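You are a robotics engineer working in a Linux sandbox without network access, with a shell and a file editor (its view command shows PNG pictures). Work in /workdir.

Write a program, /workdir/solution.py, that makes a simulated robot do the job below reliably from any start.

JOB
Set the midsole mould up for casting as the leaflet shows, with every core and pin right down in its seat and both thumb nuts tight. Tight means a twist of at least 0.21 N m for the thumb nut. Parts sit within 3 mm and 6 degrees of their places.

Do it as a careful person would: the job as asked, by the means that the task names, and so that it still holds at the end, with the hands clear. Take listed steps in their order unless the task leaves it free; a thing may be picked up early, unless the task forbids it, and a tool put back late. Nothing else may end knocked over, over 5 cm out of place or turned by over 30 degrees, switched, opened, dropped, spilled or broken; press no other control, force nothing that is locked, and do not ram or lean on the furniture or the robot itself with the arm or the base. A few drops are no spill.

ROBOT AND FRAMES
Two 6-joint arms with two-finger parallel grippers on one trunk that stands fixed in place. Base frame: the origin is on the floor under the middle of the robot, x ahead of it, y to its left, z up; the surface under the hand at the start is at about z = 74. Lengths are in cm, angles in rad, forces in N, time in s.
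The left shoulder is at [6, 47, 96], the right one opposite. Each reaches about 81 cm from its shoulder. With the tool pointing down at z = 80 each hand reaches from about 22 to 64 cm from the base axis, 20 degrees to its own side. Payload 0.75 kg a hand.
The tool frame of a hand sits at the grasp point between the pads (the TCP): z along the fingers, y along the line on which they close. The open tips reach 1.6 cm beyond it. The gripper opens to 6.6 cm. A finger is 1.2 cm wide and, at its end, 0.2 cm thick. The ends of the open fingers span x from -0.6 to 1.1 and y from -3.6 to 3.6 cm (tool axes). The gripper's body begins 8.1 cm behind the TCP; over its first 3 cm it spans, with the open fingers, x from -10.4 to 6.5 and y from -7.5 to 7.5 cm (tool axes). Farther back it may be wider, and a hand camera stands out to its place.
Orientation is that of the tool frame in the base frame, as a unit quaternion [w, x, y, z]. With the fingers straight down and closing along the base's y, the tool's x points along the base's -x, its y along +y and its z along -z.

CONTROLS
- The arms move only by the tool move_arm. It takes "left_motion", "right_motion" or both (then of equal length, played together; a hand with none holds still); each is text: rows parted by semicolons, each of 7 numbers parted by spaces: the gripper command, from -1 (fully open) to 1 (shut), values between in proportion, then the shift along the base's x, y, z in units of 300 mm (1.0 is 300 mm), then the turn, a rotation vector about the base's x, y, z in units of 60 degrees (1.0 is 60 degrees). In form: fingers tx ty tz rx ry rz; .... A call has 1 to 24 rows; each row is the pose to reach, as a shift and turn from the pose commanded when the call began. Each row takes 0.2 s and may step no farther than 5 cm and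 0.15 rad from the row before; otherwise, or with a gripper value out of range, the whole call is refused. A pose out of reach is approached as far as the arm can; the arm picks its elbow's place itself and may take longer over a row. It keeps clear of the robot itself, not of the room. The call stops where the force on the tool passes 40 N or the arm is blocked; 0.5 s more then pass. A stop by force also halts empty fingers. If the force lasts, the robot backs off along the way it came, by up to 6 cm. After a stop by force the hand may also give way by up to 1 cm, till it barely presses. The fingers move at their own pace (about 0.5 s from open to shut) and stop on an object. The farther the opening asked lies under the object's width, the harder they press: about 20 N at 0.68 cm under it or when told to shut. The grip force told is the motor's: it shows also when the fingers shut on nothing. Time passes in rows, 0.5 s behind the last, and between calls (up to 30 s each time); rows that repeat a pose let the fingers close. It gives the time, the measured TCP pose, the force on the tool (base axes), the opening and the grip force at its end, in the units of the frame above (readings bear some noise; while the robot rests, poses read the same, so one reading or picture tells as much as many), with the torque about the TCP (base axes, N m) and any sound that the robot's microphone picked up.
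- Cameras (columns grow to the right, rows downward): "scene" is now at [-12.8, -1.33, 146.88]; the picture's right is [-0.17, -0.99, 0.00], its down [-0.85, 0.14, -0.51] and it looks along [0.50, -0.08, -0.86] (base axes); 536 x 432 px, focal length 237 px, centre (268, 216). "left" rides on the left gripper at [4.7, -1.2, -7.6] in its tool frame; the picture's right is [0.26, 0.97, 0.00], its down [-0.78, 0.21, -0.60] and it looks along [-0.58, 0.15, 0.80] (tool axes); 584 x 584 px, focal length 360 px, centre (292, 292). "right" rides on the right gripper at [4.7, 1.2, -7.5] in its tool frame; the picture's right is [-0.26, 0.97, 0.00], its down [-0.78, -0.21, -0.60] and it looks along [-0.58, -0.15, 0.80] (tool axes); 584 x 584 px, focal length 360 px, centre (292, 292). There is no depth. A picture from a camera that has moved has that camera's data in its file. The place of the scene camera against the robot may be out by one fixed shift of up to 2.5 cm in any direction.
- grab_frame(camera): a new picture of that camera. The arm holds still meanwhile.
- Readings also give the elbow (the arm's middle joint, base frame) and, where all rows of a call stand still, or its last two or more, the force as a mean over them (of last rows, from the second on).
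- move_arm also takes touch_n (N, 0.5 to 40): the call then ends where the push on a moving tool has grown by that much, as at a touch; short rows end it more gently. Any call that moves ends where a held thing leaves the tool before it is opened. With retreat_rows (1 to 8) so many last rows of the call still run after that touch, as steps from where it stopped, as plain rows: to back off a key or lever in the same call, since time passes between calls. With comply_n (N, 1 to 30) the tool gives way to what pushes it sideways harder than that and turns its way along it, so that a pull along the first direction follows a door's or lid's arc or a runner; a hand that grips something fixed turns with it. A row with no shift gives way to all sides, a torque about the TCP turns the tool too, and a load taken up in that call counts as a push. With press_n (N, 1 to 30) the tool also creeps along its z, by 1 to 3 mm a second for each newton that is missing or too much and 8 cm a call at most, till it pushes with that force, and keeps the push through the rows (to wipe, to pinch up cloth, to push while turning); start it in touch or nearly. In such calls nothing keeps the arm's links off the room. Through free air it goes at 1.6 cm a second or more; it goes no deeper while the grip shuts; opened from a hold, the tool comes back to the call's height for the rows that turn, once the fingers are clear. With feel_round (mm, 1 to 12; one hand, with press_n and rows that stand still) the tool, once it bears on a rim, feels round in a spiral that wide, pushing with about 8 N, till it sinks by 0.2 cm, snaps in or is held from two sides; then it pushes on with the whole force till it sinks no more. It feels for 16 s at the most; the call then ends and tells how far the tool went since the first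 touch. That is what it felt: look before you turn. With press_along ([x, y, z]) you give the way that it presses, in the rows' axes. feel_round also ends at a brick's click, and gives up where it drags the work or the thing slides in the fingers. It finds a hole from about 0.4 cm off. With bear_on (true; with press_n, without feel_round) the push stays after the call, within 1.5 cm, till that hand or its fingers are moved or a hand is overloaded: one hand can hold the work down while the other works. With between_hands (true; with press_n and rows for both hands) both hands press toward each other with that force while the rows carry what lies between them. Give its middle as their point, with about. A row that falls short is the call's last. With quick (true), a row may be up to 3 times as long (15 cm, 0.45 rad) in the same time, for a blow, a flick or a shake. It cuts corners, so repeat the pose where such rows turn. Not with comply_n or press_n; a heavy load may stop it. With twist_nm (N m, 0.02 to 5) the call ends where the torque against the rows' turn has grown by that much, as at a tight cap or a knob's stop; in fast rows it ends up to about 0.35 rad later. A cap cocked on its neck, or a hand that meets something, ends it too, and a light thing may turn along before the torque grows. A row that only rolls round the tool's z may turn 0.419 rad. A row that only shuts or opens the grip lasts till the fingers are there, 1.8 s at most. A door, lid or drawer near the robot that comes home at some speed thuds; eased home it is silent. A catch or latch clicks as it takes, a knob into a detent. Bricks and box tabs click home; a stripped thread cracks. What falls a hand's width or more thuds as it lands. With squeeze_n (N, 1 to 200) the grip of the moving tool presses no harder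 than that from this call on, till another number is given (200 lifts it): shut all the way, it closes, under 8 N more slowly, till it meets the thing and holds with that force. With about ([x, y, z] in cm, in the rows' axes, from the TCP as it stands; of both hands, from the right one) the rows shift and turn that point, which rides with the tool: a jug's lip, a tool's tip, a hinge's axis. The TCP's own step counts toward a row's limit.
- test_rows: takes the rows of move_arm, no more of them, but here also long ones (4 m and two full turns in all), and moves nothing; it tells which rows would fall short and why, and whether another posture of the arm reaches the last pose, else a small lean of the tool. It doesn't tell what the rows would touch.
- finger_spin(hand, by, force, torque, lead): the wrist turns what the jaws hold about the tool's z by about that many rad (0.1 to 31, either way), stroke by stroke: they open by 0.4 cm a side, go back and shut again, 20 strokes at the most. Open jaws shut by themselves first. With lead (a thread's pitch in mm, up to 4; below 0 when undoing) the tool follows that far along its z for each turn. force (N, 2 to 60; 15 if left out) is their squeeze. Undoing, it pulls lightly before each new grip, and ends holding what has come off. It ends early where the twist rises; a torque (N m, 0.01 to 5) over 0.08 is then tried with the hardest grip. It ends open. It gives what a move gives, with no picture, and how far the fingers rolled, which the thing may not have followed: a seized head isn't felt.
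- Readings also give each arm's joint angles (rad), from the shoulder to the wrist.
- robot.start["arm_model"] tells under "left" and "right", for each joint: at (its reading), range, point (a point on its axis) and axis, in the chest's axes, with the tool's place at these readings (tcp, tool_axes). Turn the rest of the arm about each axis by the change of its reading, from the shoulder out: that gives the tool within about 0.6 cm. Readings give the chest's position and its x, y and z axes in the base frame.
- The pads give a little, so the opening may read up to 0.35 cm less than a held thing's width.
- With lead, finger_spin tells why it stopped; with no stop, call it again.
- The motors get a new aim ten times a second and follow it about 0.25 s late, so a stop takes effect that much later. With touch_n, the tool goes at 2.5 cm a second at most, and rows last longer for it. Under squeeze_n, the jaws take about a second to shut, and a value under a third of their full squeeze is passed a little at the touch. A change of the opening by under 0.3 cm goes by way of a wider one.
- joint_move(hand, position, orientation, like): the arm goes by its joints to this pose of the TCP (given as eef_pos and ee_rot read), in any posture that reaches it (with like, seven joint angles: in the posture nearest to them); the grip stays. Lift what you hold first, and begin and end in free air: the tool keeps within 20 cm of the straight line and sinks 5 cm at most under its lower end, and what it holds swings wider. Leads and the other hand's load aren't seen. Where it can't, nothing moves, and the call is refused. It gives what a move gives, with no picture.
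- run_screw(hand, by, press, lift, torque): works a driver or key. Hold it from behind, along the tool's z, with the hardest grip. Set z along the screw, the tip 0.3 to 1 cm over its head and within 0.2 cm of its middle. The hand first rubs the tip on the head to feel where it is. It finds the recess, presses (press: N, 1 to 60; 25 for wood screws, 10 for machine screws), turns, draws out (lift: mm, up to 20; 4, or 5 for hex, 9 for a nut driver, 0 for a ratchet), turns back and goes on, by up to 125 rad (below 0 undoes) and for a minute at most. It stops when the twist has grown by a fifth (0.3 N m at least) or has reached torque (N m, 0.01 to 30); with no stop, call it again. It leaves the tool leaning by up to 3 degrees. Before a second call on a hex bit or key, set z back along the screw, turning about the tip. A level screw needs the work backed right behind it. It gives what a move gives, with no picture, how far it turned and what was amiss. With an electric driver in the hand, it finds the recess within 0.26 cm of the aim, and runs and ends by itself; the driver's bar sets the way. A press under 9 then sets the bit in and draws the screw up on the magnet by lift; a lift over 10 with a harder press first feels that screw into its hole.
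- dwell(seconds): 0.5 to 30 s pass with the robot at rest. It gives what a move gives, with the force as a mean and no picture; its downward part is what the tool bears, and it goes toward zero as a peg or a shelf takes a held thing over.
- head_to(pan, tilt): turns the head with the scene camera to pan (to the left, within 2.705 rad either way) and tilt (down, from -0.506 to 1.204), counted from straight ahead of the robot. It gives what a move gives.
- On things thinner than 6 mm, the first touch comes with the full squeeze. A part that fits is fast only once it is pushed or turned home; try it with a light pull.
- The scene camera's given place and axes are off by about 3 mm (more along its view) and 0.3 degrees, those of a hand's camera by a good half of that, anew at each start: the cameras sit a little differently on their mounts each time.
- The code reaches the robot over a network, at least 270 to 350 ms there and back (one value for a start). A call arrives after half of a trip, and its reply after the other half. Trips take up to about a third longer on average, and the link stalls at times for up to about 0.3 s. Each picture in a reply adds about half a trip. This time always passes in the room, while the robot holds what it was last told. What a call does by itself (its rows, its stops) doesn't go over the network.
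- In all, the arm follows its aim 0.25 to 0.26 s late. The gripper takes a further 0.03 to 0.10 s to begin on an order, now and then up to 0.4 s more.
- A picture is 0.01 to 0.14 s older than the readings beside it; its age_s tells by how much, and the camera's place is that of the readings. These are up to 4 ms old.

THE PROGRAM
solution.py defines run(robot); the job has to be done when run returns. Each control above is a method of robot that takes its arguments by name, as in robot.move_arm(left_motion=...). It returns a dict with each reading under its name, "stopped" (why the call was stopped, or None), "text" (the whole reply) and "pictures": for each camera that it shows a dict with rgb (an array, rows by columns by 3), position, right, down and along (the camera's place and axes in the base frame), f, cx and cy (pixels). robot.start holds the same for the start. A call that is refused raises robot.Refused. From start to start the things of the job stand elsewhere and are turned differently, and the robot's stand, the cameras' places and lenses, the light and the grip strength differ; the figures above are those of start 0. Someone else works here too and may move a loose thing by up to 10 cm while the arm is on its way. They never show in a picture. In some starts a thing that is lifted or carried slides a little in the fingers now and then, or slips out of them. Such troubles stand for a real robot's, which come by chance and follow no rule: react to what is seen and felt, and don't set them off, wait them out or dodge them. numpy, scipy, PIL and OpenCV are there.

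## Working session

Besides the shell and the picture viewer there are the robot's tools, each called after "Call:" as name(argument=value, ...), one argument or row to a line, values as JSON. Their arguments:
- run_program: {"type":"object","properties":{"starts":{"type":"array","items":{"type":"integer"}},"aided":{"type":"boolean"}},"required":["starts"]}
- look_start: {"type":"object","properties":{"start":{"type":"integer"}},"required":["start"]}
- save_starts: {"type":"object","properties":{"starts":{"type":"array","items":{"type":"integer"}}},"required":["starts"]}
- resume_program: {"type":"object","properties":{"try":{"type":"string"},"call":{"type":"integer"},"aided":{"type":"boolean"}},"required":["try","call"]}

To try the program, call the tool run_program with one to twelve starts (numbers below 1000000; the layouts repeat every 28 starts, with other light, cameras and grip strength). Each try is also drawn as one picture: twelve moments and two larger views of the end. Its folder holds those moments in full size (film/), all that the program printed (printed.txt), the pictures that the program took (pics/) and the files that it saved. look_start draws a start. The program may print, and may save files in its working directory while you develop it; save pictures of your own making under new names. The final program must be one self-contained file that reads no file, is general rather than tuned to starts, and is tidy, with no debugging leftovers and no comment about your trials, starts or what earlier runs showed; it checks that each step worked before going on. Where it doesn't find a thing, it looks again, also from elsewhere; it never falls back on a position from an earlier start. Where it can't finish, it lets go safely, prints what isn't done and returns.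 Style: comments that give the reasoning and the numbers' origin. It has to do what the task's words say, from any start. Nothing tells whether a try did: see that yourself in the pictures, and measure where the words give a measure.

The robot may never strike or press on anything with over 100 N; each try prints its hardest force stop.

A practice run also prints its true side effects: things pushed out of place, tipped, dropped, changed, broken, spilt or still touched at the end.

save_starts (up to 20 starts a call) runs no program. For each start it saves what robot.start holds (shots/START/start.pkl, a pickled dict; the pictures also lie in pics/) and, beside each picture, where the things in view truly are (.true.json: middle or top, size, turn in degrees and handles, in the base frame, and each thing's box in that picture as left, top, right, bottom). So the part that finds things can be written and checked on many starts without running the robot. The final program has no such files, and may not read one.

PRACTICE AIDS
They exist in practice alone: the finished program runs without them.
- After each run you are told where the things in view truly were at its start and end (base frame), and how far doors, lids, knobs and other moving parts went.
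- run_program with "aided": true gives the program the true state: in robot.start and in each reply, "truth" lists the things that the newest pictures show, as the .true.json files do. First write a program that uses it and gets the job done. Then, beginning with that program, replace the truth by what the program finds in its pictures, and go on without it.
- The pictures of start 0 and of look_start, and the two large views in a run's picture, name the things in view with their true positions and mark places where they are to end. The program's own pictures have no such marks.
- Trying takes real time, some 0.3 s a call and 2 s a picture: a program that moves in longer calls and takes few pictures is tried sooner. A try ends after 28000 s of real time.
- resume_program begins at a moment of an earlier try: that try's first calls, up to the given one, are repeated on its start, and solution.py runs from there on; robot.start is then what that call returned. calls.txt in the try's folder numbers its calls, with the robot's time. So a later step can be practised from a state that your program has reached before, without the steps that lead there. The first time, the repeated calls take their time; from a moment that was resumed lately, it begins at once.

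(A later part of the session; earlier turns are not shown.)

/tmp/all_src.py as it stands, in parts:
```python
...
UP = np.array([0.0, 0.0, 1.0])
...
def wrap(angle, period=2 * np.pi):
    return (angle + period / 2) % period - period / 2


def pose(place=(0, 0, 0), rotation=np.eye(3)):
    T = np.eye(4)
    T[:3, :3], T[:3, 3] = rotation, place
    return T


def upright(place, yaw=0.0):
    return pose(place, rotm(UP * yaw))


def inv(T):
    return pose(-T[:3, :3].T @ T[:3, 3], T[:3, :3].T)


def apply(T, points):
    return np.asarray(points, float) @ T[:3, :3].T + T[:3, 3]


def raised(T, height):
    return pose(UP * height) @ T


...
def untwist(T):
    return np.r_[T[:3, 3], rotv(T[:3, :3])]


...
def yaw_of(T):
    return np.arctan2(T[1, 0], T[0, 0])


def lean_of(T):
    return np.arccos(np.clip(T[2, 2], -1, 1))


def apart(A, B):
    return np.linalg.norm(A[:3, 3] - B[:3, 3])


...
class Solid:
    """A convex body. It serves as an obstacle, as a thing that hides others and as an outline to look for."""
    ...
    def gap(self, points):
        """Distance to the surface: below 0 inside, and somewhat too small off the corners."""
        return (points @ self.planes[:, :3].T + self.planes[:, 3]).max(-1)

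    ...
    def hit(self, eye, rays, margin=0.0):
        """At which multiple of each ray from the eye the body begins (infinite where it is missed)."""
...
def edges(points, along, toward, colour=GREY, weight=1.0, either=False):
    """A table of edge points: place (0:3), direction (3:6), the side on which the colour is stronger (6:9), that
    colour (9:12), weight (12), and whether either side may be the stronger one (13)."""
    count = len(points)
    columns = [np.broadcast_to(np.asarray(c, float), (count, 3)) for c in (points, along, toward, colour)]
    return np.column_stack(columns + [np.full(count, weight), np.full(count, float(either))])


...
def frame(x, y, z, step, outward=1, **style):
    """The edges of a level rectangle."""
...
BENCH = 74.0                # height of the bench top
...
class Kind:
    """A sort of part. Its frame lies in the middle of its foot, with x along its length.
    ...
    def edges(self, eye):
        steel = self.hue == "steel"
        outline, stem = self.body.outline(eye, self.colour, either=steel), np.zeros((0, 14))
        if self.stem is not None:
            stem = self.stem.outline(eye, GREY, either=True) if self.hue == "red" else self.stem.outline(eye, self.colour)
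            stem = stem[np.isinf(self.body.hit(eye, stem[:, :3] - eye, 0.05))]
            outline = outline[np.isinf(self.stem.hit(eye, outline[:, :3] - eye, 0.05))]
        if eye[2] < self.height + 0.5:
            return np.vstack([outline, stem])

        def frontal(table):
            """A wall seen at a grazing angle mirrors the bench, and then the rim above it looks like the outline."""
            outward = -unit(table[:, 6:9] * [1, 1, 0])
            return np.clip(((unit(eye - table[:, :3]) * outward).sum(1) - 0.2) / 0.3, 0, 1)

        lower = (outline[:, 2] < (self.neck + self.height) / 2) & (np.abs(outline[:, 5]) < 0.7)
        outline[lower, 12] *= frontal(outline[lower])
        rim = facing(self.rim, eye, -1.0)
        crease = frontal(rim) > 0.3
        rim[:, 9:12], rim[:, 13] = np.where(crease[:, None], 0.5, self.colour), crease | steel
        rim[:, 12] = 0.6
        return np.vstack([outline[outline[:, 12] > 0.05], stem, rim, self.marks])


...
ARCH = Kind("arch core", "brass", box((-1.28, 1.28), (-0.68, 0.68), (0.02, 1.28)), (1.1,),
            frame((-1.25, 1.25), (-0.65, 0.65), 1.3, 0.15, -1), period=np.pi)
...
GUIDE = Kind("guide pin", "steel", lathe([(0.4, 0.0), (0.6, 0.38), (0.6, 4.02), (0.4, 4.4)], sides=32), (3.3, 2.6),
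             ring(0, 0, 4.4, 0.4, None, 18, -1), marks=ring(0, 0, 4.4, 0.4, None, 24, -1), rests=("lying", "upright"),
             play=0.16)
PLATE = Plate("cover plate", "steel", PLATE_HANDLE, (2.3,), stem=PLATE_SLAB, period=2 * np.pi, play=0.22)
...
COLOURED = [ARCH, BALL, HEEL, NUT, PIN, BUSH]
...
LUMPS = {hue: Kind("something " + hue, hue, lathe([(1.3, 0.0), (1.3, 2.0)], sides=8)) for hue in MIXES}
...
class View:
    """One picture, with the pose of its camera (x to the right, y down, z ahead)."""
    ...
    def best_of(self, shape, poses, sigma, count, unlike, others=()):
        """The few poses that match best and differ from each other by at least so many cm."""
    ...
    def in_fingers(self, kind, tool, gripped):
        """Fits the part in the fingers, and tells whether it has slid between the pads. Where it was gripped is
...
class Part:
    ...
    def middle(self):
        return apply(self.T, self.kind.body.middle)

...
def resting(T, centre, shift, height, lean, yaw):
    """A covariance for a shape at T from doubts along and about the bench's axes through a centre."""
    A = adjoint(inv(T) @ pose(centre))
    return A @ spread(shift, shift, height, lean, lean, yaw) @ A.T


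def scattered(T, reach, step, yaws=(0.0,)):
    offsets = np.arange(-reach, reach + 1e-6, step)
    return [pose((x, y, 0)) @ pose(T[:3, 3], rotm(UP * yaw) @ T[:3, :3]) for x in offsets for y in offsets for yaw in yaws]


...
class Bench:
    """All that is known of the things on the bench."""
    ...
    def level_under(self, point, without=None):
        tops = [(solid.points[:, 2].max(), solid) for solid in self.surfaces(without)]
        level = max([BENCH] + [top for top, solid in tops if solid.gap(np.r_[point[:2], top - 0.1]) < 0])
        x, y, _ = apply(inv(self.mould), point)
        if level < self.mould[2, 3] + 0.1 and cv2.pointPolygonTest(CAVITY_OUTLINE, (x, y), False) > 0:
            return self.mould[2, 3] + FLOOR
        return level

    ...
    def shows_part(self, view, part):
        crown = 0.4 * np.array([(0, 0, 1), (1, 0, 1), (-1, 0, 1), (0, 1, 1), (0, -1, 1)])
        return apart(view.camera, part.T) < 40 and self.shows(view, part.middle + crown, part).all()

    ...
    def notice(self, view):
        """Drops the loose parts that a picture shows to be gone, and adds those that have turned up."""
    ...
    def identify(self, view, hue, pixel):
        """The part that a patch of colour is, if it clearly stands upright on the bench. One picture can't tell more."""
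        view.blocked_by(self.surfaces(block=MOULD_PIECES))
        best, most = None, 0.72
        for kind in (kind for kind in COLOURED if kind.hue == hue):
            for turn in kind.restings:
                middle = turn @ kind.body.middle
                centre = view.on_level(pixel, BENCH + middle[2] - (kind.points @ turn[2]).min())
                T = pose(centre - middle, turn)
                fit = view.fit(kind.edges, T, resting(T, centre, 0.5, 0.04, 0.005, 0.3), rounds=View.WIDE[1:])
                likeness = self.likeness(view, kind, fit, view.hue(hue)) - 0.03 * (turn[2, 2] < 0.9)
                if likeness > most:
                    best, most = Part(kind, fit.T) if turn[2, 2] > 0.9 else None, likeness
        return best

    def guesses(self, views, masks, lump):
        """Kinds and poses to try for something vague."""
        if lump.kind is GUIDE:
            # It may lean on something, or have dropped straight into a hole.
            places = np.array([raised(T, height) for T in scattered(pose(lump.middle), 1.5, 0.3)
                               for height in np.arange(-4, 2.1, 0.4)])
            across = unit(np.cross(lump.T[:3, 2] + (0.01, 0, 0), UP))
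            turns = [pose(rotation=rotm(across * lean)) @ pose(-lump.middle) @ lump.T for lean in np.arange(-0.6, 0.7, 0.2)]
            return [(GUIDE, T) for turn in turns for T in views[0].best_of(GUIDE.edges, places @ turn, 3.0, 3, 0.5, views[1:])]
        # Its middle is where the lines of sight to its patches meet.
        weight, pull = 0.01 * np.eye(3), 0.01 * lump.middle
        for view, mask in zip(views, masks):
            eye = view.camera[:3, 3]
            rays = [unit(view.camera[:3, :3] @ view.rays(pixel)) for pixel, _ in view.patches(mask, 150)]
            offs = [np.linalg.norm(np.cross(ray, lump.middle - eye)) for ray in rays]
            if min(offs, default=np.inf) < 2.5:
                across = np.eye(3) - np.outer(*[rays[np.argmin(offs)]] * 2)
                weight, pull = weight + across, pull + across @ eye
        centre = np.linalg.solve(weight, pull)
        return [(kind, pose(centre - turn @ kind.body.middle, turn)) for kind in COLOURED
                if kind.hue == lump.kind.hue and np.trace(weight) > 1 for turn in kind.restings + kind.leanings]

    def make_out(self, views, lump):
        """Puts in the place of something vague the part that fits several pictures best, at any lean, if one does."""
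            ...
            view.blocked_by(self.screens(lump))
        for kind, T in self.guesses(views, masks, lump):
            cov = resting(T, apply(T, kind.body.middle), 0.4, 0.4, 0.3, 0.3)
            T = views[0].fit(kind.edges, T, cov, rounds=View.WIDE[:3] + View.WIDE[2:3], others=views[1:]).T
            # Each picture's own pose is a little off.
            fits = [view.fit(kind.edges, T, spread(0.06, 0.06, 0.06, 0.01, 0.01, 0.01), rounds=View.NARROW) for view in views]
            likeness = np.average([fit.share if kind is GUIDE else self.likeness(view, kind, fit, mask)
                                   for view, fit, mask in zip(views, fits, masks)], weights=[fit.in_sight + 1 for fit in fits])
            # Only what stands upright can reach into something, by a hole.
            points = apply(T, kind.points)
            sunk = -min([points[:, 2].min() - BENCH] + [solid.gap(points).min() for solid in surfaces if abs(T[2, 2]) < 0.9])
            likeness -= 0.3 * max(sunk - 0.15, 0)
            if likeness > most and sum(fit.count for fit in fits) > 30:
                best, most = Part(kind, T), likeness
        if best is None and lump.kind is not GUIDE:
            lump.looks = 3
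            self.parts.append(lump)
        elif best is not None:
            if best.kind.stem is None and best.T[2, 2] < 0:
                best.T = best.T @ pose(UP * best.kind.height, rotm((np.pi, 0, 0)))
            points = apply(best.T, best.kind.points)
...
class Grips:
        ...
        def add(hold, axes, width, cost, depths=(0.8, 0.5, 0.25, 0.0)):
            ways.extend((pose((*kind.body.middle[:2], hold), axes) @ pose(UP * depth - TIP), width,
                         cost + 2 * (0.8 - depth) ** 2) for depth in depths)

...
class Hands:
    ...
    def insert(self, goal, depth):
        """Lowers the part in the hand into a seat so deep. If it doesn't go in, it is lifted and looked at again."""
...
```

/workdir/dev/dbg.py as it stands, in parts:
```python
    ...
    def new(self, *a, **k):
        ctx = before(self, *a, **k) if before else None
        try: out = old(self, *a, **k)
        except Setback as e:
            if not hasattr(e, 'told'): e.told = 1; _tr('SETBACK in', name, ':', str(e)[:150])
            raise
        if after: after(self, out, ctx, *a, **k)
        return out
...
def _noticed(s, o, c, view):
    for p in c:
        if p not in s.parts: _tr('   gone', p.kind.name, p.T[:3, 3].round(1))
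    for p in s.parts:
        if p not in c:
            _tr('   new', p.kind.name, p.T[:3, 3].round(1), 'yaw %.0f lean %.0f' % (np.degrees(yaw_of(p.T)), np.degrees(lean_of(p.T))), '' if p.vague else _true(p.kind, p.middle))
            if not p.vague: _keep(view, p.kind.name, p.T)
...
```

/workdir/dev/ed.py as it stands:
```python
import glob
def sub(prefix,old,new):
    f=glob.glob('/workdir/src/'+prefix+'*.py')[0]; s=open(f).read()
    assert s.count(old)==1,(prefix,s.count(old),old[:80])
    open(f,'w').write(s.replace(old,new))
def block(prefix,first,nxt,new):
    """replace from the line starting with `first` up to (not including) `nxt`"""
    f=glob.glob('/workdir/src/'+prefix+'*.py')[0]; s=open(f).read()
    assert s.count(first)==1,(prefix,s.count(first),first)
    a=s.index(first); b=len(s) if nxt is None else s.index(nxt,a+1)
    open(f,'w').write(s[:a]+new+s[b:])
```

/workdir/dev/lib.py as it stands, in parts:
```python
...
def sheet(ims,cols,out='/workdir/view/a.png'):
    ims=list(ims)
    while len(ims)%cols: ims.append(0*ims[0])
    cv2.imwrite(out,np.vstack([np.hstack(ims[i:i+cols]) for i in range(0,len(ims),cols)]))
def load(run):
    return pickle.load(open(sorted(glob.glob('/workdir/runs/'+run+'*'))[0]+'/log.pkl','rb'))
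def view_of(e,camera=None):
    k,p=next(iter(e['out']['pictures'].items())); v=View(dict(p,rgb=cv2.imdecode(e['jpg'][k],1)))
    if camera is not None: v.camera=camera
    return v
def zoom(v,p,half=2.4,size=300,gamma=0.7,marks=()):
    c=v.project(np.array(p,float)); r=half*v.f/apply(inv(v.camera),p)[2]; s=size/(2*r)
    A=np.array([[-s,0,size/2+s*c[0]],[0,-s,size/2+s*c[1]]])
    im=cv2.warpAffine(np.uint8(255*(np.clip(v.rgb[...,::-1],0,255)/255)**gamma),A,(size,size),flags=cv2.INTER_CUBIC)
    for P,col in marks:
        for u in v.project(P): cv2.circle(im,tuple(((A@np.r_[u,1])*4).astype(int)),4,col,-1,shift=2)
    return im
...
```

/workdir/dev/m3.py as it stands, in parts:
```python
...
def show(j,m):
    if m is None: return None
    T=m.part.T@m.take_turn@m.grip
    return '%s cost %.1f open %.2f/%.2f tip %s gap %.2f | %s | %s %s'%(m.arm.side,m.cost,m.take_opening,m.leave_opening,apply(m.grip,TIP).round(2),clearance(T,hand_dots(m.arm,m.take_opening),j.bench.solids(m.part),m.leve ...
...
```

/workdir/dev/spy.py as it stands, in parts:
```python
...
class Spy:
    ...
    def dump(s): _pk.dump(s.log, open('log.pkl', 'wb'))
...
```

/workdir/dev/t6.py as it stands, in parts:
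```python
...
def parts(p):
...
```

View /workdir/view/a.png

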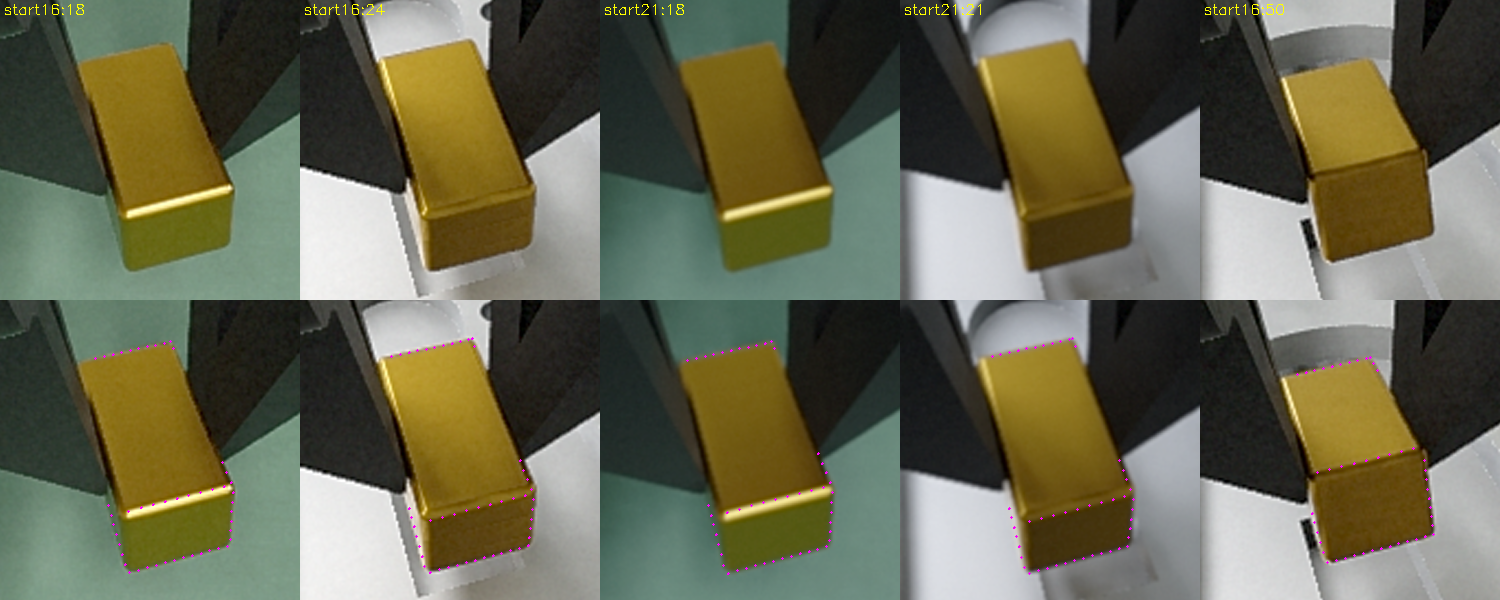

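```bash
cd /workdir; cat >> dev/lib.py <<'EOF'
KINDS={k.name:k for k in COLOURED+[GUIDE,PLATE]+list(LUMPS.values())}
def recs(run):
    d=sorted(glob.glob('/workdir/runs/'+run))[0]; R,top=pickle.load(open(d+'/rec.pkl','rb')); return R,top,pickle.load(open(d+'/log.pkl','rb'))
def bench_of(r,top):
    b=Bench(); b.mould,b.rack,b.leaflet,b.top=r['mould'],r['rack'],r['leaflet'],top
    for n,T,loose,vague in r['parts']:
        p=Part(KINDS[n],T,vague); p.loose=loose; b.parts.append(p)
    return b
def rview(L,r):
    e=L[r['n']]; v=view_of(e,r['camera'])
    if 'depth' in e: v.hand=v.depth=e['depth'].astype(np.float32)
    return v
def truth(L,n,name,p):
    for e in L[n::-1]:
        T=e['out'].get('truth'); T=T['things'] if isinstance(T,dict) else T
        got=[t for t in T or [] if t['name']==name]
        if got: return min(got,key=lambda t:np.linalg.norm(np.array(t['centre'])-p))
EOF
cat > dev/a4.py <<'EOF'
exec(open('/workdir/dev/lib.py').read())
D=[]
if not os.path.exists('/tmp/arch.pkl'):
  for run in glob.glob('/workdir/runs/027*'):
    R,top,L=recs(os.path.basename(run))
    for r in R:
        if r['what']=='load' and r['kind']=='arch core':
            e=L[r['n']]; D.append((run[-7:],r,{k:e[k] for k in('out','jpg','depth')},truth(L,r['n'],'arch core',r['out'][:3,3])))
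  pickle.dump(D,open('/tmp/arch.pkl','wb'))
D=pickle.load(open('/tmp/arch.pkl','rb'))
def arch(c,Lh=1.3,W=0.7,H=1.3):
    pts=[(sx*(Lh-c*(k!=0)),sy*(W-c*(k!=1)),H/2+sz*(H/2-c*(k!=2))) for k in range(3) for sx in(-1,1) for sy in(-1,1) for sz in(-1,1)]
    return Kind('arch core','brass',Solid(pts),(1.1,),np.vstack([frame((-Lh+c,Lh-c),(-W+c,W-c),H,0.15,-1),frame((-Lh,Lh),(-W,W),H-c,0.15,-1)]),period=np.pi)
for name,k in [('old',ARCH)]+[(str(a),arch(*a)) for a in [(0.06,),(0.08,),(0.1,),(0.12,),(0.08,1.28,0.68),(0.1,1.32,0.72)]]:
    out=[]
    for run,r,e,t in D:
        v=view_of(e,r['camera']); v.hand=v.depth=e['depth'].astype(np.float32)
        fit,slid=v.in_fingers(k,r['tool'],r['first'])
        d=untwist(inv(r['tool']@r['first'])@fit.T)
        out.append((fit.share,fit.score/fit.in_sight,slid,np.degrees(lean_of(fit.T))-t['tilt'],np.linalg.norm(d[:3])*10))
    out=np.array(out,float); print(name,len(out),'share %.3f score %.3f slid %d lean err rms %.2f shift mean %.2f'%(out[:,0].mean(),out[:,1].mean(),out[:,2].sum(),np.sqrt((out[:,3]**2).mean()),out[:,4].mean()), [(D[i][0],D[i][1]['n'],out[i,3:].round(1)) for i in np.nonzero(out[:,2])[0]])
EOF
python3 dev/a4.py
```

```text
old 51 share 0.934 score 0.424 slid 26 lean err rms 1.66 shift mean 1.59 [('_start3', 28, array([-0.3,  2.2])), ('start20', 21, array([0.2, 2.9])), ('start20', 25, array([0.8, 3.1])), ('start20', 27, array([-0.5,  3.6])), ('start16', 24, array([3. , 2.8])), ('start16', 26, array([-3.3,  2.9])), ('start16', 48, array([-0.2,  3.7])), ('start16', 50, array([0.3, 3.7])), ('start16', 62, array([0.1, 3.6])), ('start16', 64, array([-0.7,  3.2])), ('start21', 21, array([3.5, 2.5])), ('start21', 23, array([-4.6,  2.8])), ('start11', 44, array([1.6, 1.1])), ('start11', 47, array([4.4, 5.5])), ('start11', 49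, array([-1.9,  0.4])), ('start11', 58, array([-0.7,  0.4])), ('start11', 60, array([1.5, 1.1])), ('start11', 62, array([5. , 5.9])), ('start12', 20, array([0.5, 1.5])), ('start12', 23, array([1.6, 0.9])), ('start12', 25, array([2.4, 1. ])), ('_start4', 18, array([1.5, 3.1])), ('_start4', 21, array([-1.8,  4.3])), ('_start4', 23, array([1.5, 4.1])), ('_start8', 75, array([-2.7,  0.5])), ('_start8', 77, array([-1.8,  1.7]))]
(0.06,) 51 share 0.897 score 0.409 slid 16 lean err rms 0.79 shift mean 1.26 [('start20', 21, array([0.2, 2.7])), ('start20', 25, array([0.6, 3.6])), ('start20', 27, array([4.1, 4.4])), ('start16', 48, array([-0.4,  3.7])), ('start16', 50, array([0.5, 3.5])), ('start16', 62, array([-0.2,  3.7])), ('start16', 64, array([-0.3,  3.5])), ('start21', 21, array([1.1, 1.9])), ('start11', 49, array([0.6, 1.6])), ('start11', 62, array([0.6, 1.9])), ('start12', 20, array([0.2, 1.4])), ('_start4', 18, array([0.7, 1.9])), ('_start4', 21, array([-0.5,  4.2])), ('_start4', 23, array([-0.8,  4.5])), ('_start8', 75, array([-0.3,  1.7])), ('_start8', 77, array([-1.6,  1.5]))]
(0.08,) 51 share 0.913 score 0.420 slid 11 lean err rms 0.53 shift mean 1.02 [('_start3', 30, array([0.8, 1.3])), ('start20', 25, array([0.3, 2.7])), ('start20', 27, array([0.2, 3. ])), ('start16', 48, array([0.2, 2.5])), ('start16', 50, array([1.2, 3.3])), ('start16', 62, array([-0.7,  3.4])), ('start16', 64, array([0.3, 3.2])), ('_start4', 21, array([0.1, 3.2])), ('_start4', 23, array([-0.1,  3.5])), ('_start8', 75, array([-1.4,  0.3])), ('_start8', 77, array([-0.8,  1.2]))]
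(0.1,) 51 share 0.885 score 0.398 slid 15 lean err rms 0.84 shift mean 1.00 [('start24', 18, array([0.1, 1.4])), ('start20', 21, array([0.2, 1.2])), ('start26', 20, array([0.5, 3.1])), ('start16', 18, array([0.9, 1.4])), ('start16', 48, array([-1.2,  2.8])), ('start16', 50, array([1.1, 2.6])), ('start16', 62, array([-0.5,  2.5])), ('start16', 64, array([0.2, 2.4])), ('start21', 18, array([0. , 1.7])), ('start27', 20, array([-0.6,  2.1])), ('start12', 20, array([4.4, 2.4])), ('_start4', 21, array([0.6, 2.1])), ('_start4', 23, array([0.3, 2.5])), ('_start8', 75, array([-1.7,  0.7])), ('_start8', 77, array([-0.8,  0.2]))]
(0.12,) 51 share 0.823 score 0.354 slid 24 lean err rms 1.85 shift mean 1.18 [('_start3', 24, array([1.8, 1.3])), ('start24', 18, array([0.6, 1.9])), ('start20', 21, array([1.4, 1.4])), ('start26', 20, array([3.5, 1. ])), ('start26', 23, array([1. , 2.7])), ('start26', 25, array([1.9, 1.5])), ('start16', 18, array([1.3, 2. ])), ('start16', 22, array([-0.1,  2.5])), ('start16', 24, array([5.4, 1.5])), ('start16', 26, array([0.7, 2.1])), ('start16', 48, array([-1.5,  2.2])), ('start16', 50, array([1.8, 2.3])), ('start16', 62, array([-1. ,  2.3])), ('start16', 64, array([0.8, 2.2])), ('start21', 18, array([0.4, 2.2])), ('start21', 21, array([0.7, 1.9])), ('start27', 20, array([5.1, 0.3])), ('start27', 23, array([1. , 3.4])), ('start12', 20, array([-0.1,  1.3])), ('_start8', 75, array([6.5, 0.5])), ('_start8', 77, array([1.6, 3.2])), ('_start5', 19, array([5.9, 1.4])), ('_start5', 22, array([-1.2,  0.9])), ('_start5', 50, array([-1.,  1.]))]
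(0.08, 1.28, 0.68) 51 share 0.911 score 0.417 slid 16 lean err rms 0.77 shift mean 0.93 [('_start3', 30, array([1. , 0.3])), ('start24', 18, array([2.7, 1.1])), ('start24', 21, array([1. , 1.4])), ('start26', 20, array([2.5, 1. ])), ('start16', 18, array([0.8, 1.8])), ('start16', 48, array([-0. ,  1.9])), ('start16', 50, array([1.5, 2.6])), ('start16', 62, array([-0.8,  2.5])), ('start16', 64, array([0.5, 2.5])), ('start21', 18, array([-0.1,  2. ])), ('start27', 20, array([-0.5,  2.5])), ('start27', 23, array([-0.3,  2.2])), ('_start4', 23, array([-0.3,  2.3])), ('_start8', 75, array([-0.9,  0.9])), ('_start8', 77, array([-0.2,  0.2])), ('_start5', 19, array([1.3, 1.5]))]
(0.1, 1.32, 0.72) 51 share 0.860 score 0.382 slid 13 lean err rms 0.78 shift mean 1.05 [('start20', 21, array([0.4, 1.7])), ('start20', 25, array([0.3, 2.8])), ('start20', 27, array([-0.3,  3.2])), ('start16', 48, array([-3.4,  5.3])), ('start16', 50, array([0.7, 3. ])), ('start16', 62, array([-0.1,  2.9])), ('start16', 64, array([-0.1,  3. ])), ('start12', 23, array([-0.5,  1.7])), ('start12', 25, array([-0.6,  1.7])), ('_start4', 21, array([1. , 3.1])), ('_start4', 23, array([0.7, 3.5])), ('_start8', 75, array([-2.4,  0.2])), ('_start8', 77, array([-1.4,  1. ]))]
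```

```bash
cd /workdir; cat > /tmp/e.py <<'EOF'
import sys; sys.path.insert(0,'/workdir/dev')
from ed import *
block('25','ARCH = Kind("arch core"','BALL = oval_core','''def arch_core(a, b, height, chamfer):
    """All its edges are chamfered, and both borders of a chamfer show."""
    half = np.array([a, b, height / 2])
    body = Solid([UP * height / 2 + signs * (half - chamfer * (1 - axis))
                  for axis in np.eye(3) for signs in product((-1, 1), repeat=3)])
    rims = [frame((less - a, a - less), (less - b, b - less), height - chamfer + less, 0.15, -1) for less in (chamfer, 0)]
    return Kind("arch core", "brass", body, (1.1,), np.vstack(rims), period=np.pi)


ARCH = arch_core(1.3, 0.7, 1.3, 0.08)
''')
EOF
python3 /tmp/e.py; cat > dev/a5.py <<'EOF'
"""make_out on recorded triples"""
exec(open('/workdir/dev/lib.py').read())
import time
ims=[]
for run in sys.argv[1:]:
    R,top,L=recs(run)
    G=[r for r in R if r['what']=='triang']
    groups=[]
    for r in G:
        if groups and r['n']-groups[-1][-1]['n']<5 and len(groups[-1])<3: groups[-1].append(r)
        else: groups.append([r])
    for g in groups[:6]:
        b=bench_of(g[0],top); p=min(b.parts,key=lambda p:np.abs(p.T-g[0]['T']).max())
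        b.parts.remove(p); mid=p.middle
        lump=Part(LUMPS[p.kind.hue],upright((mid[0]+0.3,mid[1]-0.3,b.level_under(mid))),vague=True); b.parts.append(lump)
        views=[rview(L,r) for r in g]; before=list(b.parts); t=time.process_time()
        b.make_out(views,lump); new=[q for q in b.parts if q not in before]
        print(run,[r['n'] for r in g],'old',p.kind.name,mid.round(1),'cpu %.1f'%(time.process_time()-t),[(q.kind.name,q.middle.round(1),'lean %.0f'%np.degrees(lean_of(q.T)),{k:v for k,v in (truth(L,g[0]['n'],q.kind.name,q.middle) or {}).items() if k in('centre','tilt')}) for q in new])
        for v in (views+views+views)[:3]:
            marks=[]
            for q in new:
                P=apply(q.T,q.kind.edges(apply(inv(q.T),v.camera[:3,3]))[:,:3]); marks=[(P,(255,0,255))]
            ims.append(zoom(v,new[0].middle if new else mid,3.0,240,marks=marks))
sheet(ims,6)
EOF
python3 dev/a5.py 027_start8 027_start27 027_start20 027_start21 027_start12 027_start24
```

```text
027_start8 [850, 852, 854] old core pin [ 55.2 -27.5  76.4] cpu 2.7 [('core pin', array([ 54.2, -27.8,  76.8]), 'lean 5', {'centre': [54.2, -27.4, 75.9], 'tilt': 5})]
027_start8 [971, 973, 975] old core pin [ 61.6 -36.7  77. ] cpu 2.5 [('core pin', array([ 61.2, -36.4,  77. ]), 'lean 1', {'centre': [61.2, -36.0, 76.0], 'tilt': 0})]
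027_start27 [607, 609, 611] old core pin [ 46.5 -25.3  74.5] cpu 2.6 [('core pin', array([ 46.2, -25.3,  74.7]), 'lean 95', {'centre': [45.7, -25.0, 74.6], 'tilt': 90})]
027_start20 [544, 546, 548] old core pin [ 41.  -23.   74.6] cpu 2.6 [('core pin', array([ 40.8, -22.9,  74.7]), 'lean 85', {'centre': [39.5, -24.0, 74.6], 'tilt': 90})]
```

View /workdir/view/a.png

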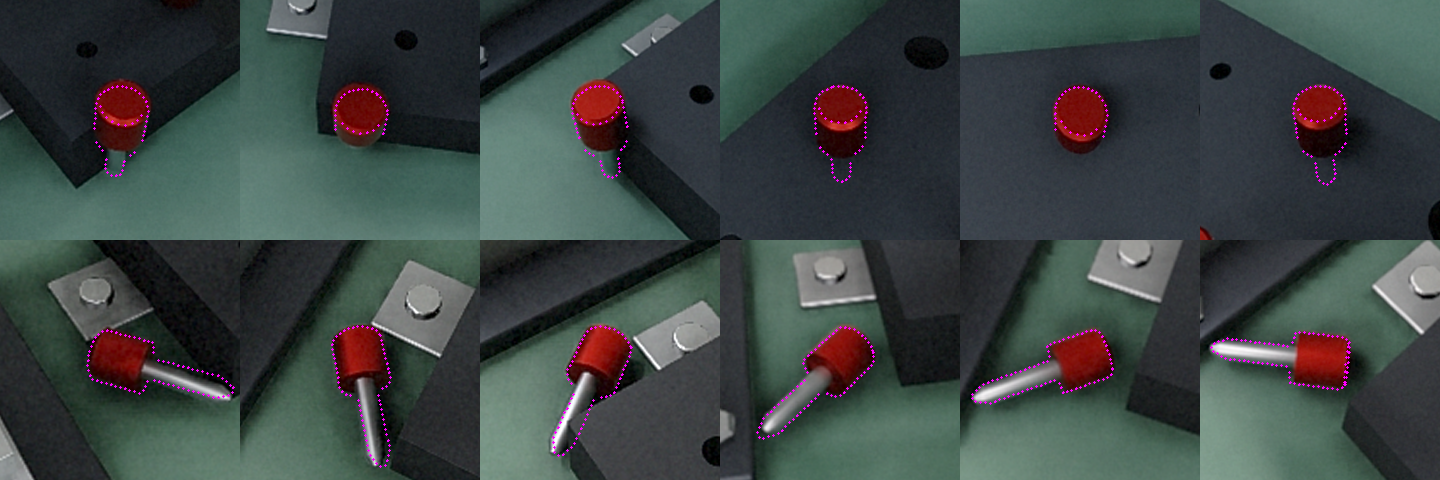

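```bash
cd /workdir; cat > dev/a6.py <<'EOF'
"""notice on recorded views, with the coloured non-pin parts made vague"""
exec(open('/workdir/dev/lib.py').read())
for run in sys.argv[1:]:
    R,top,L=recs(run); out=[]; good=vag=0
    for r in [r for r in R if r['what']=='notice' and 'depth' in L[r['n']]][:14]:
        b=bench_of(r,top)
        b.parts=[p for p in b.parts if not(p.loose and p.kind.hue in('brass','blue','green'))]
        before=list(b.parts); b.notice(rview(L,r))
        for q in b.parts:
            if q in before: continue
            if q.vague:
                names=[k.name for k in COLOURED if k.hue==q.kind.hue]
                d=min(np.linalg.norm(np.array(t['centre'])[:2]-q.middle[:2]) if t else 99 for t in [truth(L,r['n'],n,q.middle) for n in names])
                if d>3: out.append('ghost %d %s %s'%(r['n'],q.kind.hue,q.T[:3,3].round(1)))
                elif apart(r['camera'],q.T)<25 and b.shows_part(rview(L,r),q): out.append('vague %d %s d%.0f'%(r['n'],q.kind.hue,apart(r['camera'],q.T)))
            else:
                t=truth(L,r['n'],q.kind.name,q.middle); d=np.linalg.norm(np.array(t['centre'])[:2]-q.middle[:2]) if t else 99
                if d>2.5: out.append('WRONG %d %s %s d%.0f'%(r['n'],q.kind.name,q.T[:3,3].round(1),apart(r['camera'],q.T)))
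                else: good+=1
    print(run,'good',good,out,flush=True)
EOF
(python3 dev/a6.py 027_start3 027_start4 027_start5 027_start8 027_start11 027_start12 > /tmp/o1.txt &  python3 dev/a6.py 027_start16 027_start20 027_start21 027_start24 027_start26 027_start27 > /tmp/o2.txt; wait); cat /tmp/o1.txt /tmp/o2.txt
```

```text
027_start3 good 23 ['ghost 91 brass [46.4 20.9 74.8]']
027_start4 good 14 ['vague 39 green d14', 'vague 41 green d16', 'vague 43 green d13']
027_start5 good 0 ['WRONG 12 arch core [ 48.5 -28.6  74. ] d21', 'WRONG 12 heel core [ 47.4 -32.9  74. ] d21', 'ghost 15 brass [ 49.9 -28.6  74. ]', 'WRONG 15 heel core [ 47.5 -32.8  74. ] d13', 'WRONG 63 ball core [ 44.5 -24.2  74. ] d18', 'WRONG 65 heel core [ 47.5 -32.9  74. ] d19', 'WRONG 65 ball core [ 44.4 -24.2  74. ] d12', 'WRONG 67 heel core [ 47.5 -32.9  74. ] d18', 'WRONG 67 ball core [ 44.5 -24.2  74. ] d13', 'ghost 73 brass [ 66.2 -18.5  74.8]', 'WRONG 73 ball core [ 37.1 -22.6  74. ] d20', 'WRONG 75 heel core [ 47.5 -32.9  74. ] d24', 'WRONG 75 ball core [ 37.1 -22.6  74. ] d12', 'ghost 77 blue [ 48.6 -32.3  74. ]', 'WRONG 77 ball core [ 37.2 -22.6  74. ] d15', 'ghost 79 brass [59.9 19.3 74. ]', 'WRONG 79 ball core [ 37.2 -22.6  74. ] d16', 'WRONG 81 ball core [ 37.1 -22.6  74.1] d12', 'ghost 84 blue [ 49.4 -34.1  74. ]', 'WRONG 84 ball core [ 37.2 -22.6  74. ] d13', 'WRONG 114 heel core [ 47.5 -32.9  74. ] d12', 'WRONG 116 heel core [ 47.5 -32.9  74. ] d14']
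027_start8 good 15 ['vague 12 red d22', 'vague 89 red d21', 'vague 97 green d13']
027_start11 good 20 ['ghost 79 red [ 36.8 -41.2  74. ]']
027_start12 good 0 ['WRONG 14 arch core [ 36.2 -30.3  74. ] d18', 'ghost 14 brass [ 65.9 -31.1  74. ]', 'WRONG 14 ball core [ 36.5 -25.3  74. ] d20', 'WRONG 16 arch core [ 36.2 -30.5  74. ] d13', 'WRONG 16 ball core [ 36.6 -25.5  74. ] d12', 'ghost 36 brass [ 65.6 -32.8  74. ]', 'WRONG 36 ball core [ 36.5 -25.4  74. ] d13', 'ghost 38 brass [ 65.9 -31.8  74. ]', 'WRONG 38 ball core [ 36.5 -25.4  74. ] d12', 'WRONG 40 heel core [ 34.2 -32.4  74. ] d13', 'vague 40 green d16', 'WRONG 42 ball core [ 36.4 -25.4  74. ] d12', 'ghost 45 brass [ 65.6 -31.7  74. ]', 'WRONG 45 heel core [ 34.3 -32.4  74. ] d15', 'WRONG 45 ball core [ 36.5 -25.4  74. ] d14', 'WRONG 72 heel core [ 34.2 -32.5  74. ] d12', 'ghost 74 brass [ 65.9 -31.4  74. ]', 'WRONG 74 heel core [ 34.2 -32.5  74. ] d15', 'ghost 76 brass [ 66.2 -31.6  74. ]', 'WRONG 76 heel core [ 34.2 -32.4  74. ] d15', 'WRONG 78 heel core [ 34.2 -32.5  74. ] d12', 'WRONG 80 heel core [ 34.2 -32.4  74. ] d14']
027_start16 good 15 ['vague 44 brass d12', 'vague 76 green d19', 'vague 90 green d13', 'vague 92 green d16', 'ghost 127 brass [ 52.5 -26.6  76.4]']
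027_start20 good 17 ['vague 12 brass d24', 'vague 42 red d24']
027_start21 good 14 ['ghost 34 brass [64.4 -6.8 74. ]', 'vague 36 red d19', 'ghost 38 brass [65.5 -6.8 74. ]', 'ghost 40 brass [64.8 -6.2 74. ]', 'ghost 44 brass [64.5 -6.6 74. ]']
027_start24 good 12 ['vague 33 green d14', 'ghost 35 brass [39.9  2.1 77.8]', 'vague 35 green d14', 'vague 37 green d13', 'ghost 68 brass [48.4 11.7 74.8]']
027_start26 good 19 []
027_start27 good 12 ['vague 12 red d24', 'ghost 14 brass [45.8 13.8 74. ]', 'vague 14 green d25', 'vague 16 brass d12', 'vague 38 green d16']
```

```bash
cd /workdir; cat > dev/a7.py <<'EOF'
exec(open('/workdir/dev/lib.py').read())
ims=[]; got=[]
_l=Bench.likeness
def l2(s,view,kind,fit,mask):
    o=_l(s,view,kind,fit,mask); got.append((o,kind,fit)); return o
Bench.likeness=l2
for a in sys.argv[1:]:
    run,n,hue=a.split(':'); R,top,L=recs('027_start'+run)
    r=[r for r in R if r['what']=='notice' and r['n']==int(n)][0]; b=bench_of(r,top)
    b.parts=[p for p in b.parts if not(p.loose and p.kind.hue==hue)]; got.clear(); v=rview(L,r); b.notice(v)
    g=sorted([x for x in got if x[1].hue==hue],key=lambda x:-x[0]); o,k,f=g[0]
    print(a,[(round(o,2),k.name,round(f.share,2),round(np.degrees(lean_of(f.T)))) for o,k,f in g[:4]])
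    ims.append(zoom(v,apply(f.T,k.body.middle),3,240,marks=[(apply(f.T,k.edges(apply(inv(f.T),v.camera[:3,3]))[:,:3]),(255,0,255))]))
sheet(ims,6)
EOF
python3 dev/a7.py 4:39:green 4:43:green 8:97:green 12:40:green 16:44:brass 16:76:green 16:90:green 24:33:green 24:37:green 27:16:brass 27:38:green 20:12:brass
```

```text
4:39:green [(np.float64(0.55), 'ball core', np.float64(0.39), 90), (np.float64(0.52), 'ball core', np.float64(0.33), 90), (np.float64(0.49), 'ball core', np.float64(0.29), 90), (np.float64(0.48), 'ball core', np.float64(0.29), 0)]
4:43:green [(np.float64(0.45), 'ball core', np.float64(0.25), 0), (np.float64(0.45), 'ball core', np.float64(0.25), 90), (np.float64(0.44), 'ball core', np.float64(0.23), 90), (np.float64(0.44), 'ball core', np.float64(0.24), 90)]
8:97:green [(np.float64(0.48), 'ball core', np.float64(0.28), 0), (np.float64(0.47), 'ball core', np.float64(0.25), 90), (np.float64(0.47), 'ball core', np.float64(0.24), 90), (np.float64(0.47), 'ball core', np.float64(0.24), 90)]
12:40:green [(np.float64(0.72), 'ball core', np.float64(0.64), 0), (np.float64(0.64), 'ball core', np.float64(0.53), 90), (np.float64(0.63), 'ball core', np.float64(0.47), 0), (np.float64(0.59), 'ball core', np.float64(0.39), 0)]Traceback (most recent call last):
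  File "/workdir/dev/a7.py", line 11, in <module>
    g=sorted([x for x in got if x[1].hue==hue],key=lambda x:-x[0]); o,k,f=g[0]
                                                                          ~^^^
IndexError: list index out of range
```

```bash
cd /workdir; python3 dev/a7.py 4:39:green 4:43:green 8:97:green 12:40:green 16:76:green 16:90:green 24:33:green 24:37:green 27:38:green 20:12:brass 2>&1 | sed 's/np.float64//g'
```

```text
4:39:green [((0.55), 'ball core', (0.39), 90), ((0.52), 'ball core', (0.33), 90), ((0.49), 'ball core', (0.29), 90), ((0.48), 'ball core', (0.29), 0)]
4:43:green [((0.45), 'ball core', (0.25), 0), ((0.45), 'ball core', (0.25), 90), ((0.44), 'ball core', (0.23), 90), ((0.44), 'ball core', (0.24), 90)]
8:97:green [((0.48), 'ball core', (0.28), 0), ((0.47), 'ball core', (0.25), 90), ((0.47), 'ball core', (0.24), 90), ((0.47), 'ball core', (0.24), 90)]
12:40:green [((0.72), 'ball core', (0.64), 0), ((0.64), 'ball core', (0.53), 90), ((0.63), 'ball core', (0.47), 0), ((0.59), 'ball core', (0.39), 0)]
16:76:green [((0.57), 'ball core', (0.47), 90), ((0.57), 'ball core', (0.45), 90), ((0.56), 'ball core', (0.4), 90), ((0.54), 'ball core', (0.4), 90)]
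16:90:green [((0.5), 'ball core', (0.36), 0), ((0.48), 'ball core', (0.27), 90), ((0.47), 'ball core', (0.27), 90), ((0.46), 'ball core', (0.27), 90)]
24:33:green [((0.59), 'ball core', (0.4), 90), ((0.57), 'ball core', (0.36), 90), ((0.57), 'ball core', (0.38), 0), ((0.56), 'ball core', (0.37), 0)]
24:37:green [((0.55), 'ball core', (0.39), 0), ((0.53), 'ball core', (0.35), 0), ((0.52), 'ball core', (0.34), 0), ((0.52), 'ball core', (0.33), 0)]
27:38:green [((0.57), 'ball core', (0.41), 90), ((0.57), 'ball core', (0.36), 90), ((0.57), 'ball core', (0.35), 90), ((0.57), 'ball core', (0.34), 90)]
20:12:brass [((0.89), 'sprue bush', (0.9), 180), ((0.83), 'sprue bush', (0.83), 0), ((0.8), 'arch core', (0.74), 0), ((0.78), 'arch core', (0.67), 0)]
```

View /workdir/view/a.png

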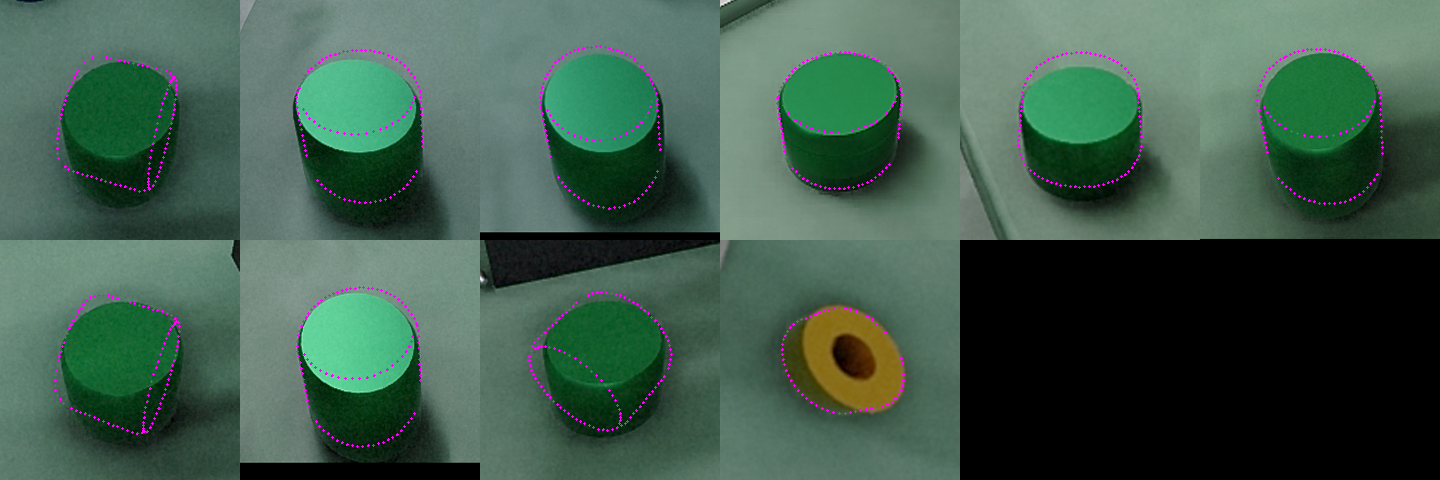

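```bash
cd /workdir; cat > /tmp/e.py <<'EOF'
import sys; sys.path.insert(0,'/workdir/dev')
from ed import *
sub('25','''            stem = stem[np.isinf(self.body.hit(eye, stem[:, :3] - eye, 0.05))]
''','''            body = self.body.hit(eye, stem[:, :3] - eye, 0.05)
            # In front of the body, only shading sets the stem off.
            stem[np.isfinite(body), 9:] = 0.5, 0.5, 0.5, 0.6, True
            stem = stem[body > 1]
''')
sub('50','''                T = pose(centre - middle, turn)
                fit = view.fit(kind.edges, T, resting(T, centre, 0.5, 0.04, 0.005, 0.3), rounds=View.WIDE[1:])
''','''                # Dark walls are missing from the patch, so its middle may be some millimetres off.
                T, = view.best_of(kind.edges, scattered(pose(centre - middle, turn), 0.9, 0.15), 2.0, 1, 0)
                fit = view.fit(kind.edges, T, resting(T, centre, 0.5, 0.04, 0.005, 0.3), rounds=View.WIDE[1:])
''')
sub('50','''        centre = np.linalg.solve(weight, pull)
        return [(kind, pose(centre - turn @ kind.body.middle, turn)) for kind in COLOURED
                if kind.hue == lump.kind.hue and np.trace(weight) > 1 for turn in kind.restings + kind.leanings]
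''','''        places = np.array([raised(T, height) for T in scattered(pose(np.linalg.solve(weight, pull)), 0.4, 0.2)
                           for height in np.arange(-0.8, 0.3, 0.2)])
        return [(kind, *views[0].best_of(kind.edges, places @ pose(-turn @ kind.body.middle, turn), 3.0, 1, 0, views[1:]))
                for kind in COLOURED if kind.hue == lump.kind.hue and np.trace(weight) > 1
                for turn in kind.restings + kind.leanings]
''')
sub('50','''            # Only what stands upright can reach into something, by a hole.
            points = apply(T, kind.points)
            sunk = -min([points[:, 2].min() - BENCH] + [solid.gap(points).min() for solid in surfaces if abs(T[2, 2]) < 0.9])
            likeness -= 0.3 * max(sunk - 0.15, 0)
''','''            # It has to rest on something. Only what stands upright can reach into that, by a hole.
            points = apply(T, kind.points)
            gaps = [points[:, 2].min() - BENCH] + [solid.gap(points).min() for solid in surfaces]
            likeness -= 0.3 * max(min(gaps) - 0.3, -0.15 - (gaps[0] if abs(T[2, 2]) > 0.9 else min(gaps)), 0)
''')
EOF
python3 /tmp/e.py; python3 dev/a7.py 4:39:green 4:43:green 8:97:green 12:40:green 16:76:green 16:90:green 24:33:green 24:37:green 27:38:green 20:12:brass 2>&1 | sed 's/np.float64//g';  python3 dev/a5.py 027_start8 027_start27 027_start20; cat > dev/a8.py <<'EOF'
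"""make_out on the study views of the ovals and take views of brass parts"""
exec(open('/workdir/dev/lib.py').read())
import time
for run in sys.argv[1:]:
    R,top,L=recs(run); N=[r for r in R if r['what']=='notice' and 'depth' in L[r['n']]]; done=set()
    for i in range(len(N)-2):
        b=bench_of(N[i],top)
        for p in list(b.parts):
            if not p.loose or p.vague or p.kind.hue in('steel','red') or p.kind in done: continue
            g=[r for r in N[i:i+8] if apart(r['camera'],p.T)<19 and any(n==p.kind.name and apart(T,p.T)<0.5 and loose for n,T,loose,_ in r['parts']) and b.shows_part(rview(L,r),p)][:3]
            if len(g)<2 or g[0] is not N[i]: continue
            done.add(p.kind); b=bench_of(N[i],top); b.parts=[q for q in b.parts if apart(q.T,p.T)>0.01]; mid=p.middle
            lump=Part(LUMPS[p.kind.hue],upright((mid[0]+0.5,mid[1]-0.3,b.level_under(mid))),vague=True); b.parts.append(lump)
            before=list(b.parts); t=time.process_time(); b.make_out([rview(L,r) for r in g],lump)
            print(run,[r['n'] for r in g],p.kind.name,'cpu %.1f'%(time.process_time()-t),[(q.kind.name,(q.middle-mid).round(2),'lean %.1f dyaw %.0f'%(np.degrees(lean_of(q.T)),np.degrees(wrap(yaw_of(q.T)-yaw_of(p.T),np.pi)))) for q in b.parts if q not in before],flush=True)
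EOF
(python3 dev/a8.py 027_start3 027_start4 027_start5 > /tmp/o1.txt &  python3 dev/a8.py 027_start16 027_start20 027_start27 > /tmp/o2.txt; wait); cat /tmp/o1.txt /tmp/o2.txt
```

```text
4:39:green [((0.79), 'ball core', (0.93), 0), ((0.72), 'ball core', (0.77), 0), ((0.71), 'ball core', (0.77), 0), ((0.68), 'ball core', (0.7), 0)]
4:43:green [((0.78), 'ball core', (0.93), 0), ((0.7), 'ball core', (0.78), 0), ((0.66), 'ball core', (0.7), 0), ((0.64), 'ball core', (0.66), 0)]
8:97:green [((0.77), 'ball core', (0.89), 0), ((0.76), 'ball core', (0.87), 0), ((0.76), 'ball core', (0.86), 0), ((0.74), 'ball core', (0.82), 0)]
12:40:green [((0.9), 'ball core', (0.99), 0), ((0.9), 'ball core', (0.99), 0), ((0.88), 'ball core', (0.96), 0), ((0.79), 'ball core', (0.77), 0)]
16:76:green [((0.82), 'ball core', (0.95), 0), ((0.82), 'ball core', (0.95), 0), ((0.82), 'ball core', (0.95), 0), ((0.82), 'ball core', (0.94), 0)]
16:90:green [((0.77), 'ball core', (0.89), 0), ((0.76), 'ball core', (0.87), 0), ((0.72), 'ball core', (0.79), 0), ((0.66), 'ball core', (0.68), 0)]
24:33:green [((0.83), 'ball core', (0.92), 0), ((0.82), 'ball core', (0.89), 0), ((0.78), 'ball core', (0.8), 0), ((0.76), 'ball core', (0.78), 0)]
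24:37:green [((0.8), 'ball core', (0.93), 0), ((0.77), 'ball core', (0.86), 0), ((0.7), 'ball core', (0.74), 0), ((0.65), 'ball core', (0.61), 0)]
27:38:green [((0.85), 'ball core', (0.96), 0), ((0.84), 'ball core', (0.94), 0), ((0.83), 'ball core', (0.91), 0), ((0.79), 'ball core', (0.84), 0)]
20:12:brass [((0.83), 'sprue bush', (0.77), 180), ((0.83), 'sprue bush', (0.82), 0), ((0.83), 'arch core', (0.77), 0), ((0.79), 'arch core', (0.73), 0)]
027_start8 [850, 852, 854] old core pin [ 55.2 -27.5  76.4] cpu 4.2 [('core pin', array([ 54.2, -27.8,  77. ]), 'lean 14', {'centre': [54.2, -27.4, 75.9], 'tilt': 5})]
027_start8 [971, 973, 975] old core pin [ 61.6 -36.7  77. ] cpu 4.5 [('core pin', array([ 61.3, -36.4,  77. ]), 'lean 0', {'centre': [61.2, -36.0, 76.0], 'tilt': 0})]
027_start27 [607, 609, 611] old core pin [ 46.5 -25.3  74.5] cpu 4.4 [('core pin', array([ 46.2, -25.3,  74.7]), 'lean 93', {'centre': [45.7, -25.0, 74.6], 'tilt': 90})]
027_start20 [544, 546, 548] old core pin [ 41.  -23.   74.6] cpu 4.7 [('core pin', array([ 40.8, -22.9,  74.7]), 'lean 85', {'centre': [39.5, -24.0, 74.6], 'tilt': 90})]
027_start3 [45, 47, 49] ball core cpu 13.5 [('ball core', array([-0.03,  0.07,  0.01]), 'lean 2.3 dyaw 9')]
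027_start3 [51, 83, 85] heel core cpu 14.0 [('heel core', array([-0.2 , -0.1 ,  0.05]), 'lean 1.9 dyaw 13')]
027_start3 [282, 284] thumb nut cpu 16.3 [('thumb nut', array([ 0.01,  0.  , -0.15]), 'lean 0.5 dyaw -49')]
027_start3 [816, 818, 820] sprue bush cpu 24.3 [('sprue bush', array([0.12, 0.07, 0.01]), 'lean 3.4 dyaw -48')]
027_start4 [37, 39, 41] ball core cpu 14.8 [('ball core', array([ 0.05, -0.04, -0.07]), 'lean 0.4 dyaw -1')]
027_start4 [80, 82, 84] heel core cpu 17.5 [('heel core', array([-0.  ,  0.01, -0.04]), 'lean 0.6 dyaw -4')]
027_start4 [259, 261] thumb nut cpu 20.8 [('thumb nut', array([-0.  , -0.  , -0.05]), 'lean 0.2 dyaw -43')]
027_start5 [15, 65, 67] heel core cpu 16.6 [('heel core', array([0.03, 0.01, 0.04]), 'lean 1.8 dyaw -19')]
027_start5 [65, 67] ball core cpu 12.6 [('ball core', array([ 0.01, -0.01,  0.  ]), 'lean 1.1 dyaw -5')]
027_start5 [308, 310, 312] thumb nut cpu 31.1 [('thumb nut', array([0.05, 0.01, 0.07]), 'lean 0.3 dyaw 59')]
027_start5 [848, 850, 852] sprue bush cpu 29.5 [('sprue bush', array([ 0.08, -0.01,  0.01]), 'lean 1.3 dyaw -2')]
027_start16 [88, 90, 92] ball core cpu 12.7 [('ball core', array([-0.01,  0.01,  0.03]), 'lean 0.3 dyaw -2')]
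027_start16 [94, 127, 129] heel core cpu 14.5 [('heel core', array([-0.01, -0.02,  0.02]), 'lean 1.1 dyaw 1')]
027_start16 [755, 803] sprue bush cpu 16.5 [('sprue bush', array([-0.05,  0.11,  0.02]), 'lean 1.9 dyaw -1')]
027_start20 [40, 42, 44] ball core cpu 14.4 [('ball core', array([ 0.  ,  0.02, -0.04]), 'lean 1.0 dyaw -2')]
027_start20 [46, 76, 78] heel core cpu 13.7 [('heel core', array([-0.08, -0.08,  0.04]), 'lean 1.7 dyaw 6')]
027_start20 [141, 143, 145] sprue bush cpu 27.8 [('sprue bush', array([-0.36,  0.03,  0.12]), 'lean 173.2 dyaw 4')]
027_start20 [224, 226] thumb nut cpu 20.6 [('thumb nut', array([-0.04,  0.02, -0.14]), 'lean 0.3 dyaw 44')]
027_start27 [36, 38, 40] ball core cpu 17.9 [('ball core', array([-0.03,  0.04,  0.01]), 'lean 1.3 dyaw 5')]
027_start27 [71, 73, 75] heel core cpu 16.9 [('heel core', array([-0.01,  0.04,  0.01]), 'lean 1.1 dyaw 2')]
027_start27 [447, 449, 451] thumb nut cpu 30.3 [('thumb nut', array([ 0.1 , -0.  ,  0.07]), 'lean 0.3 dyaw 26')]
```

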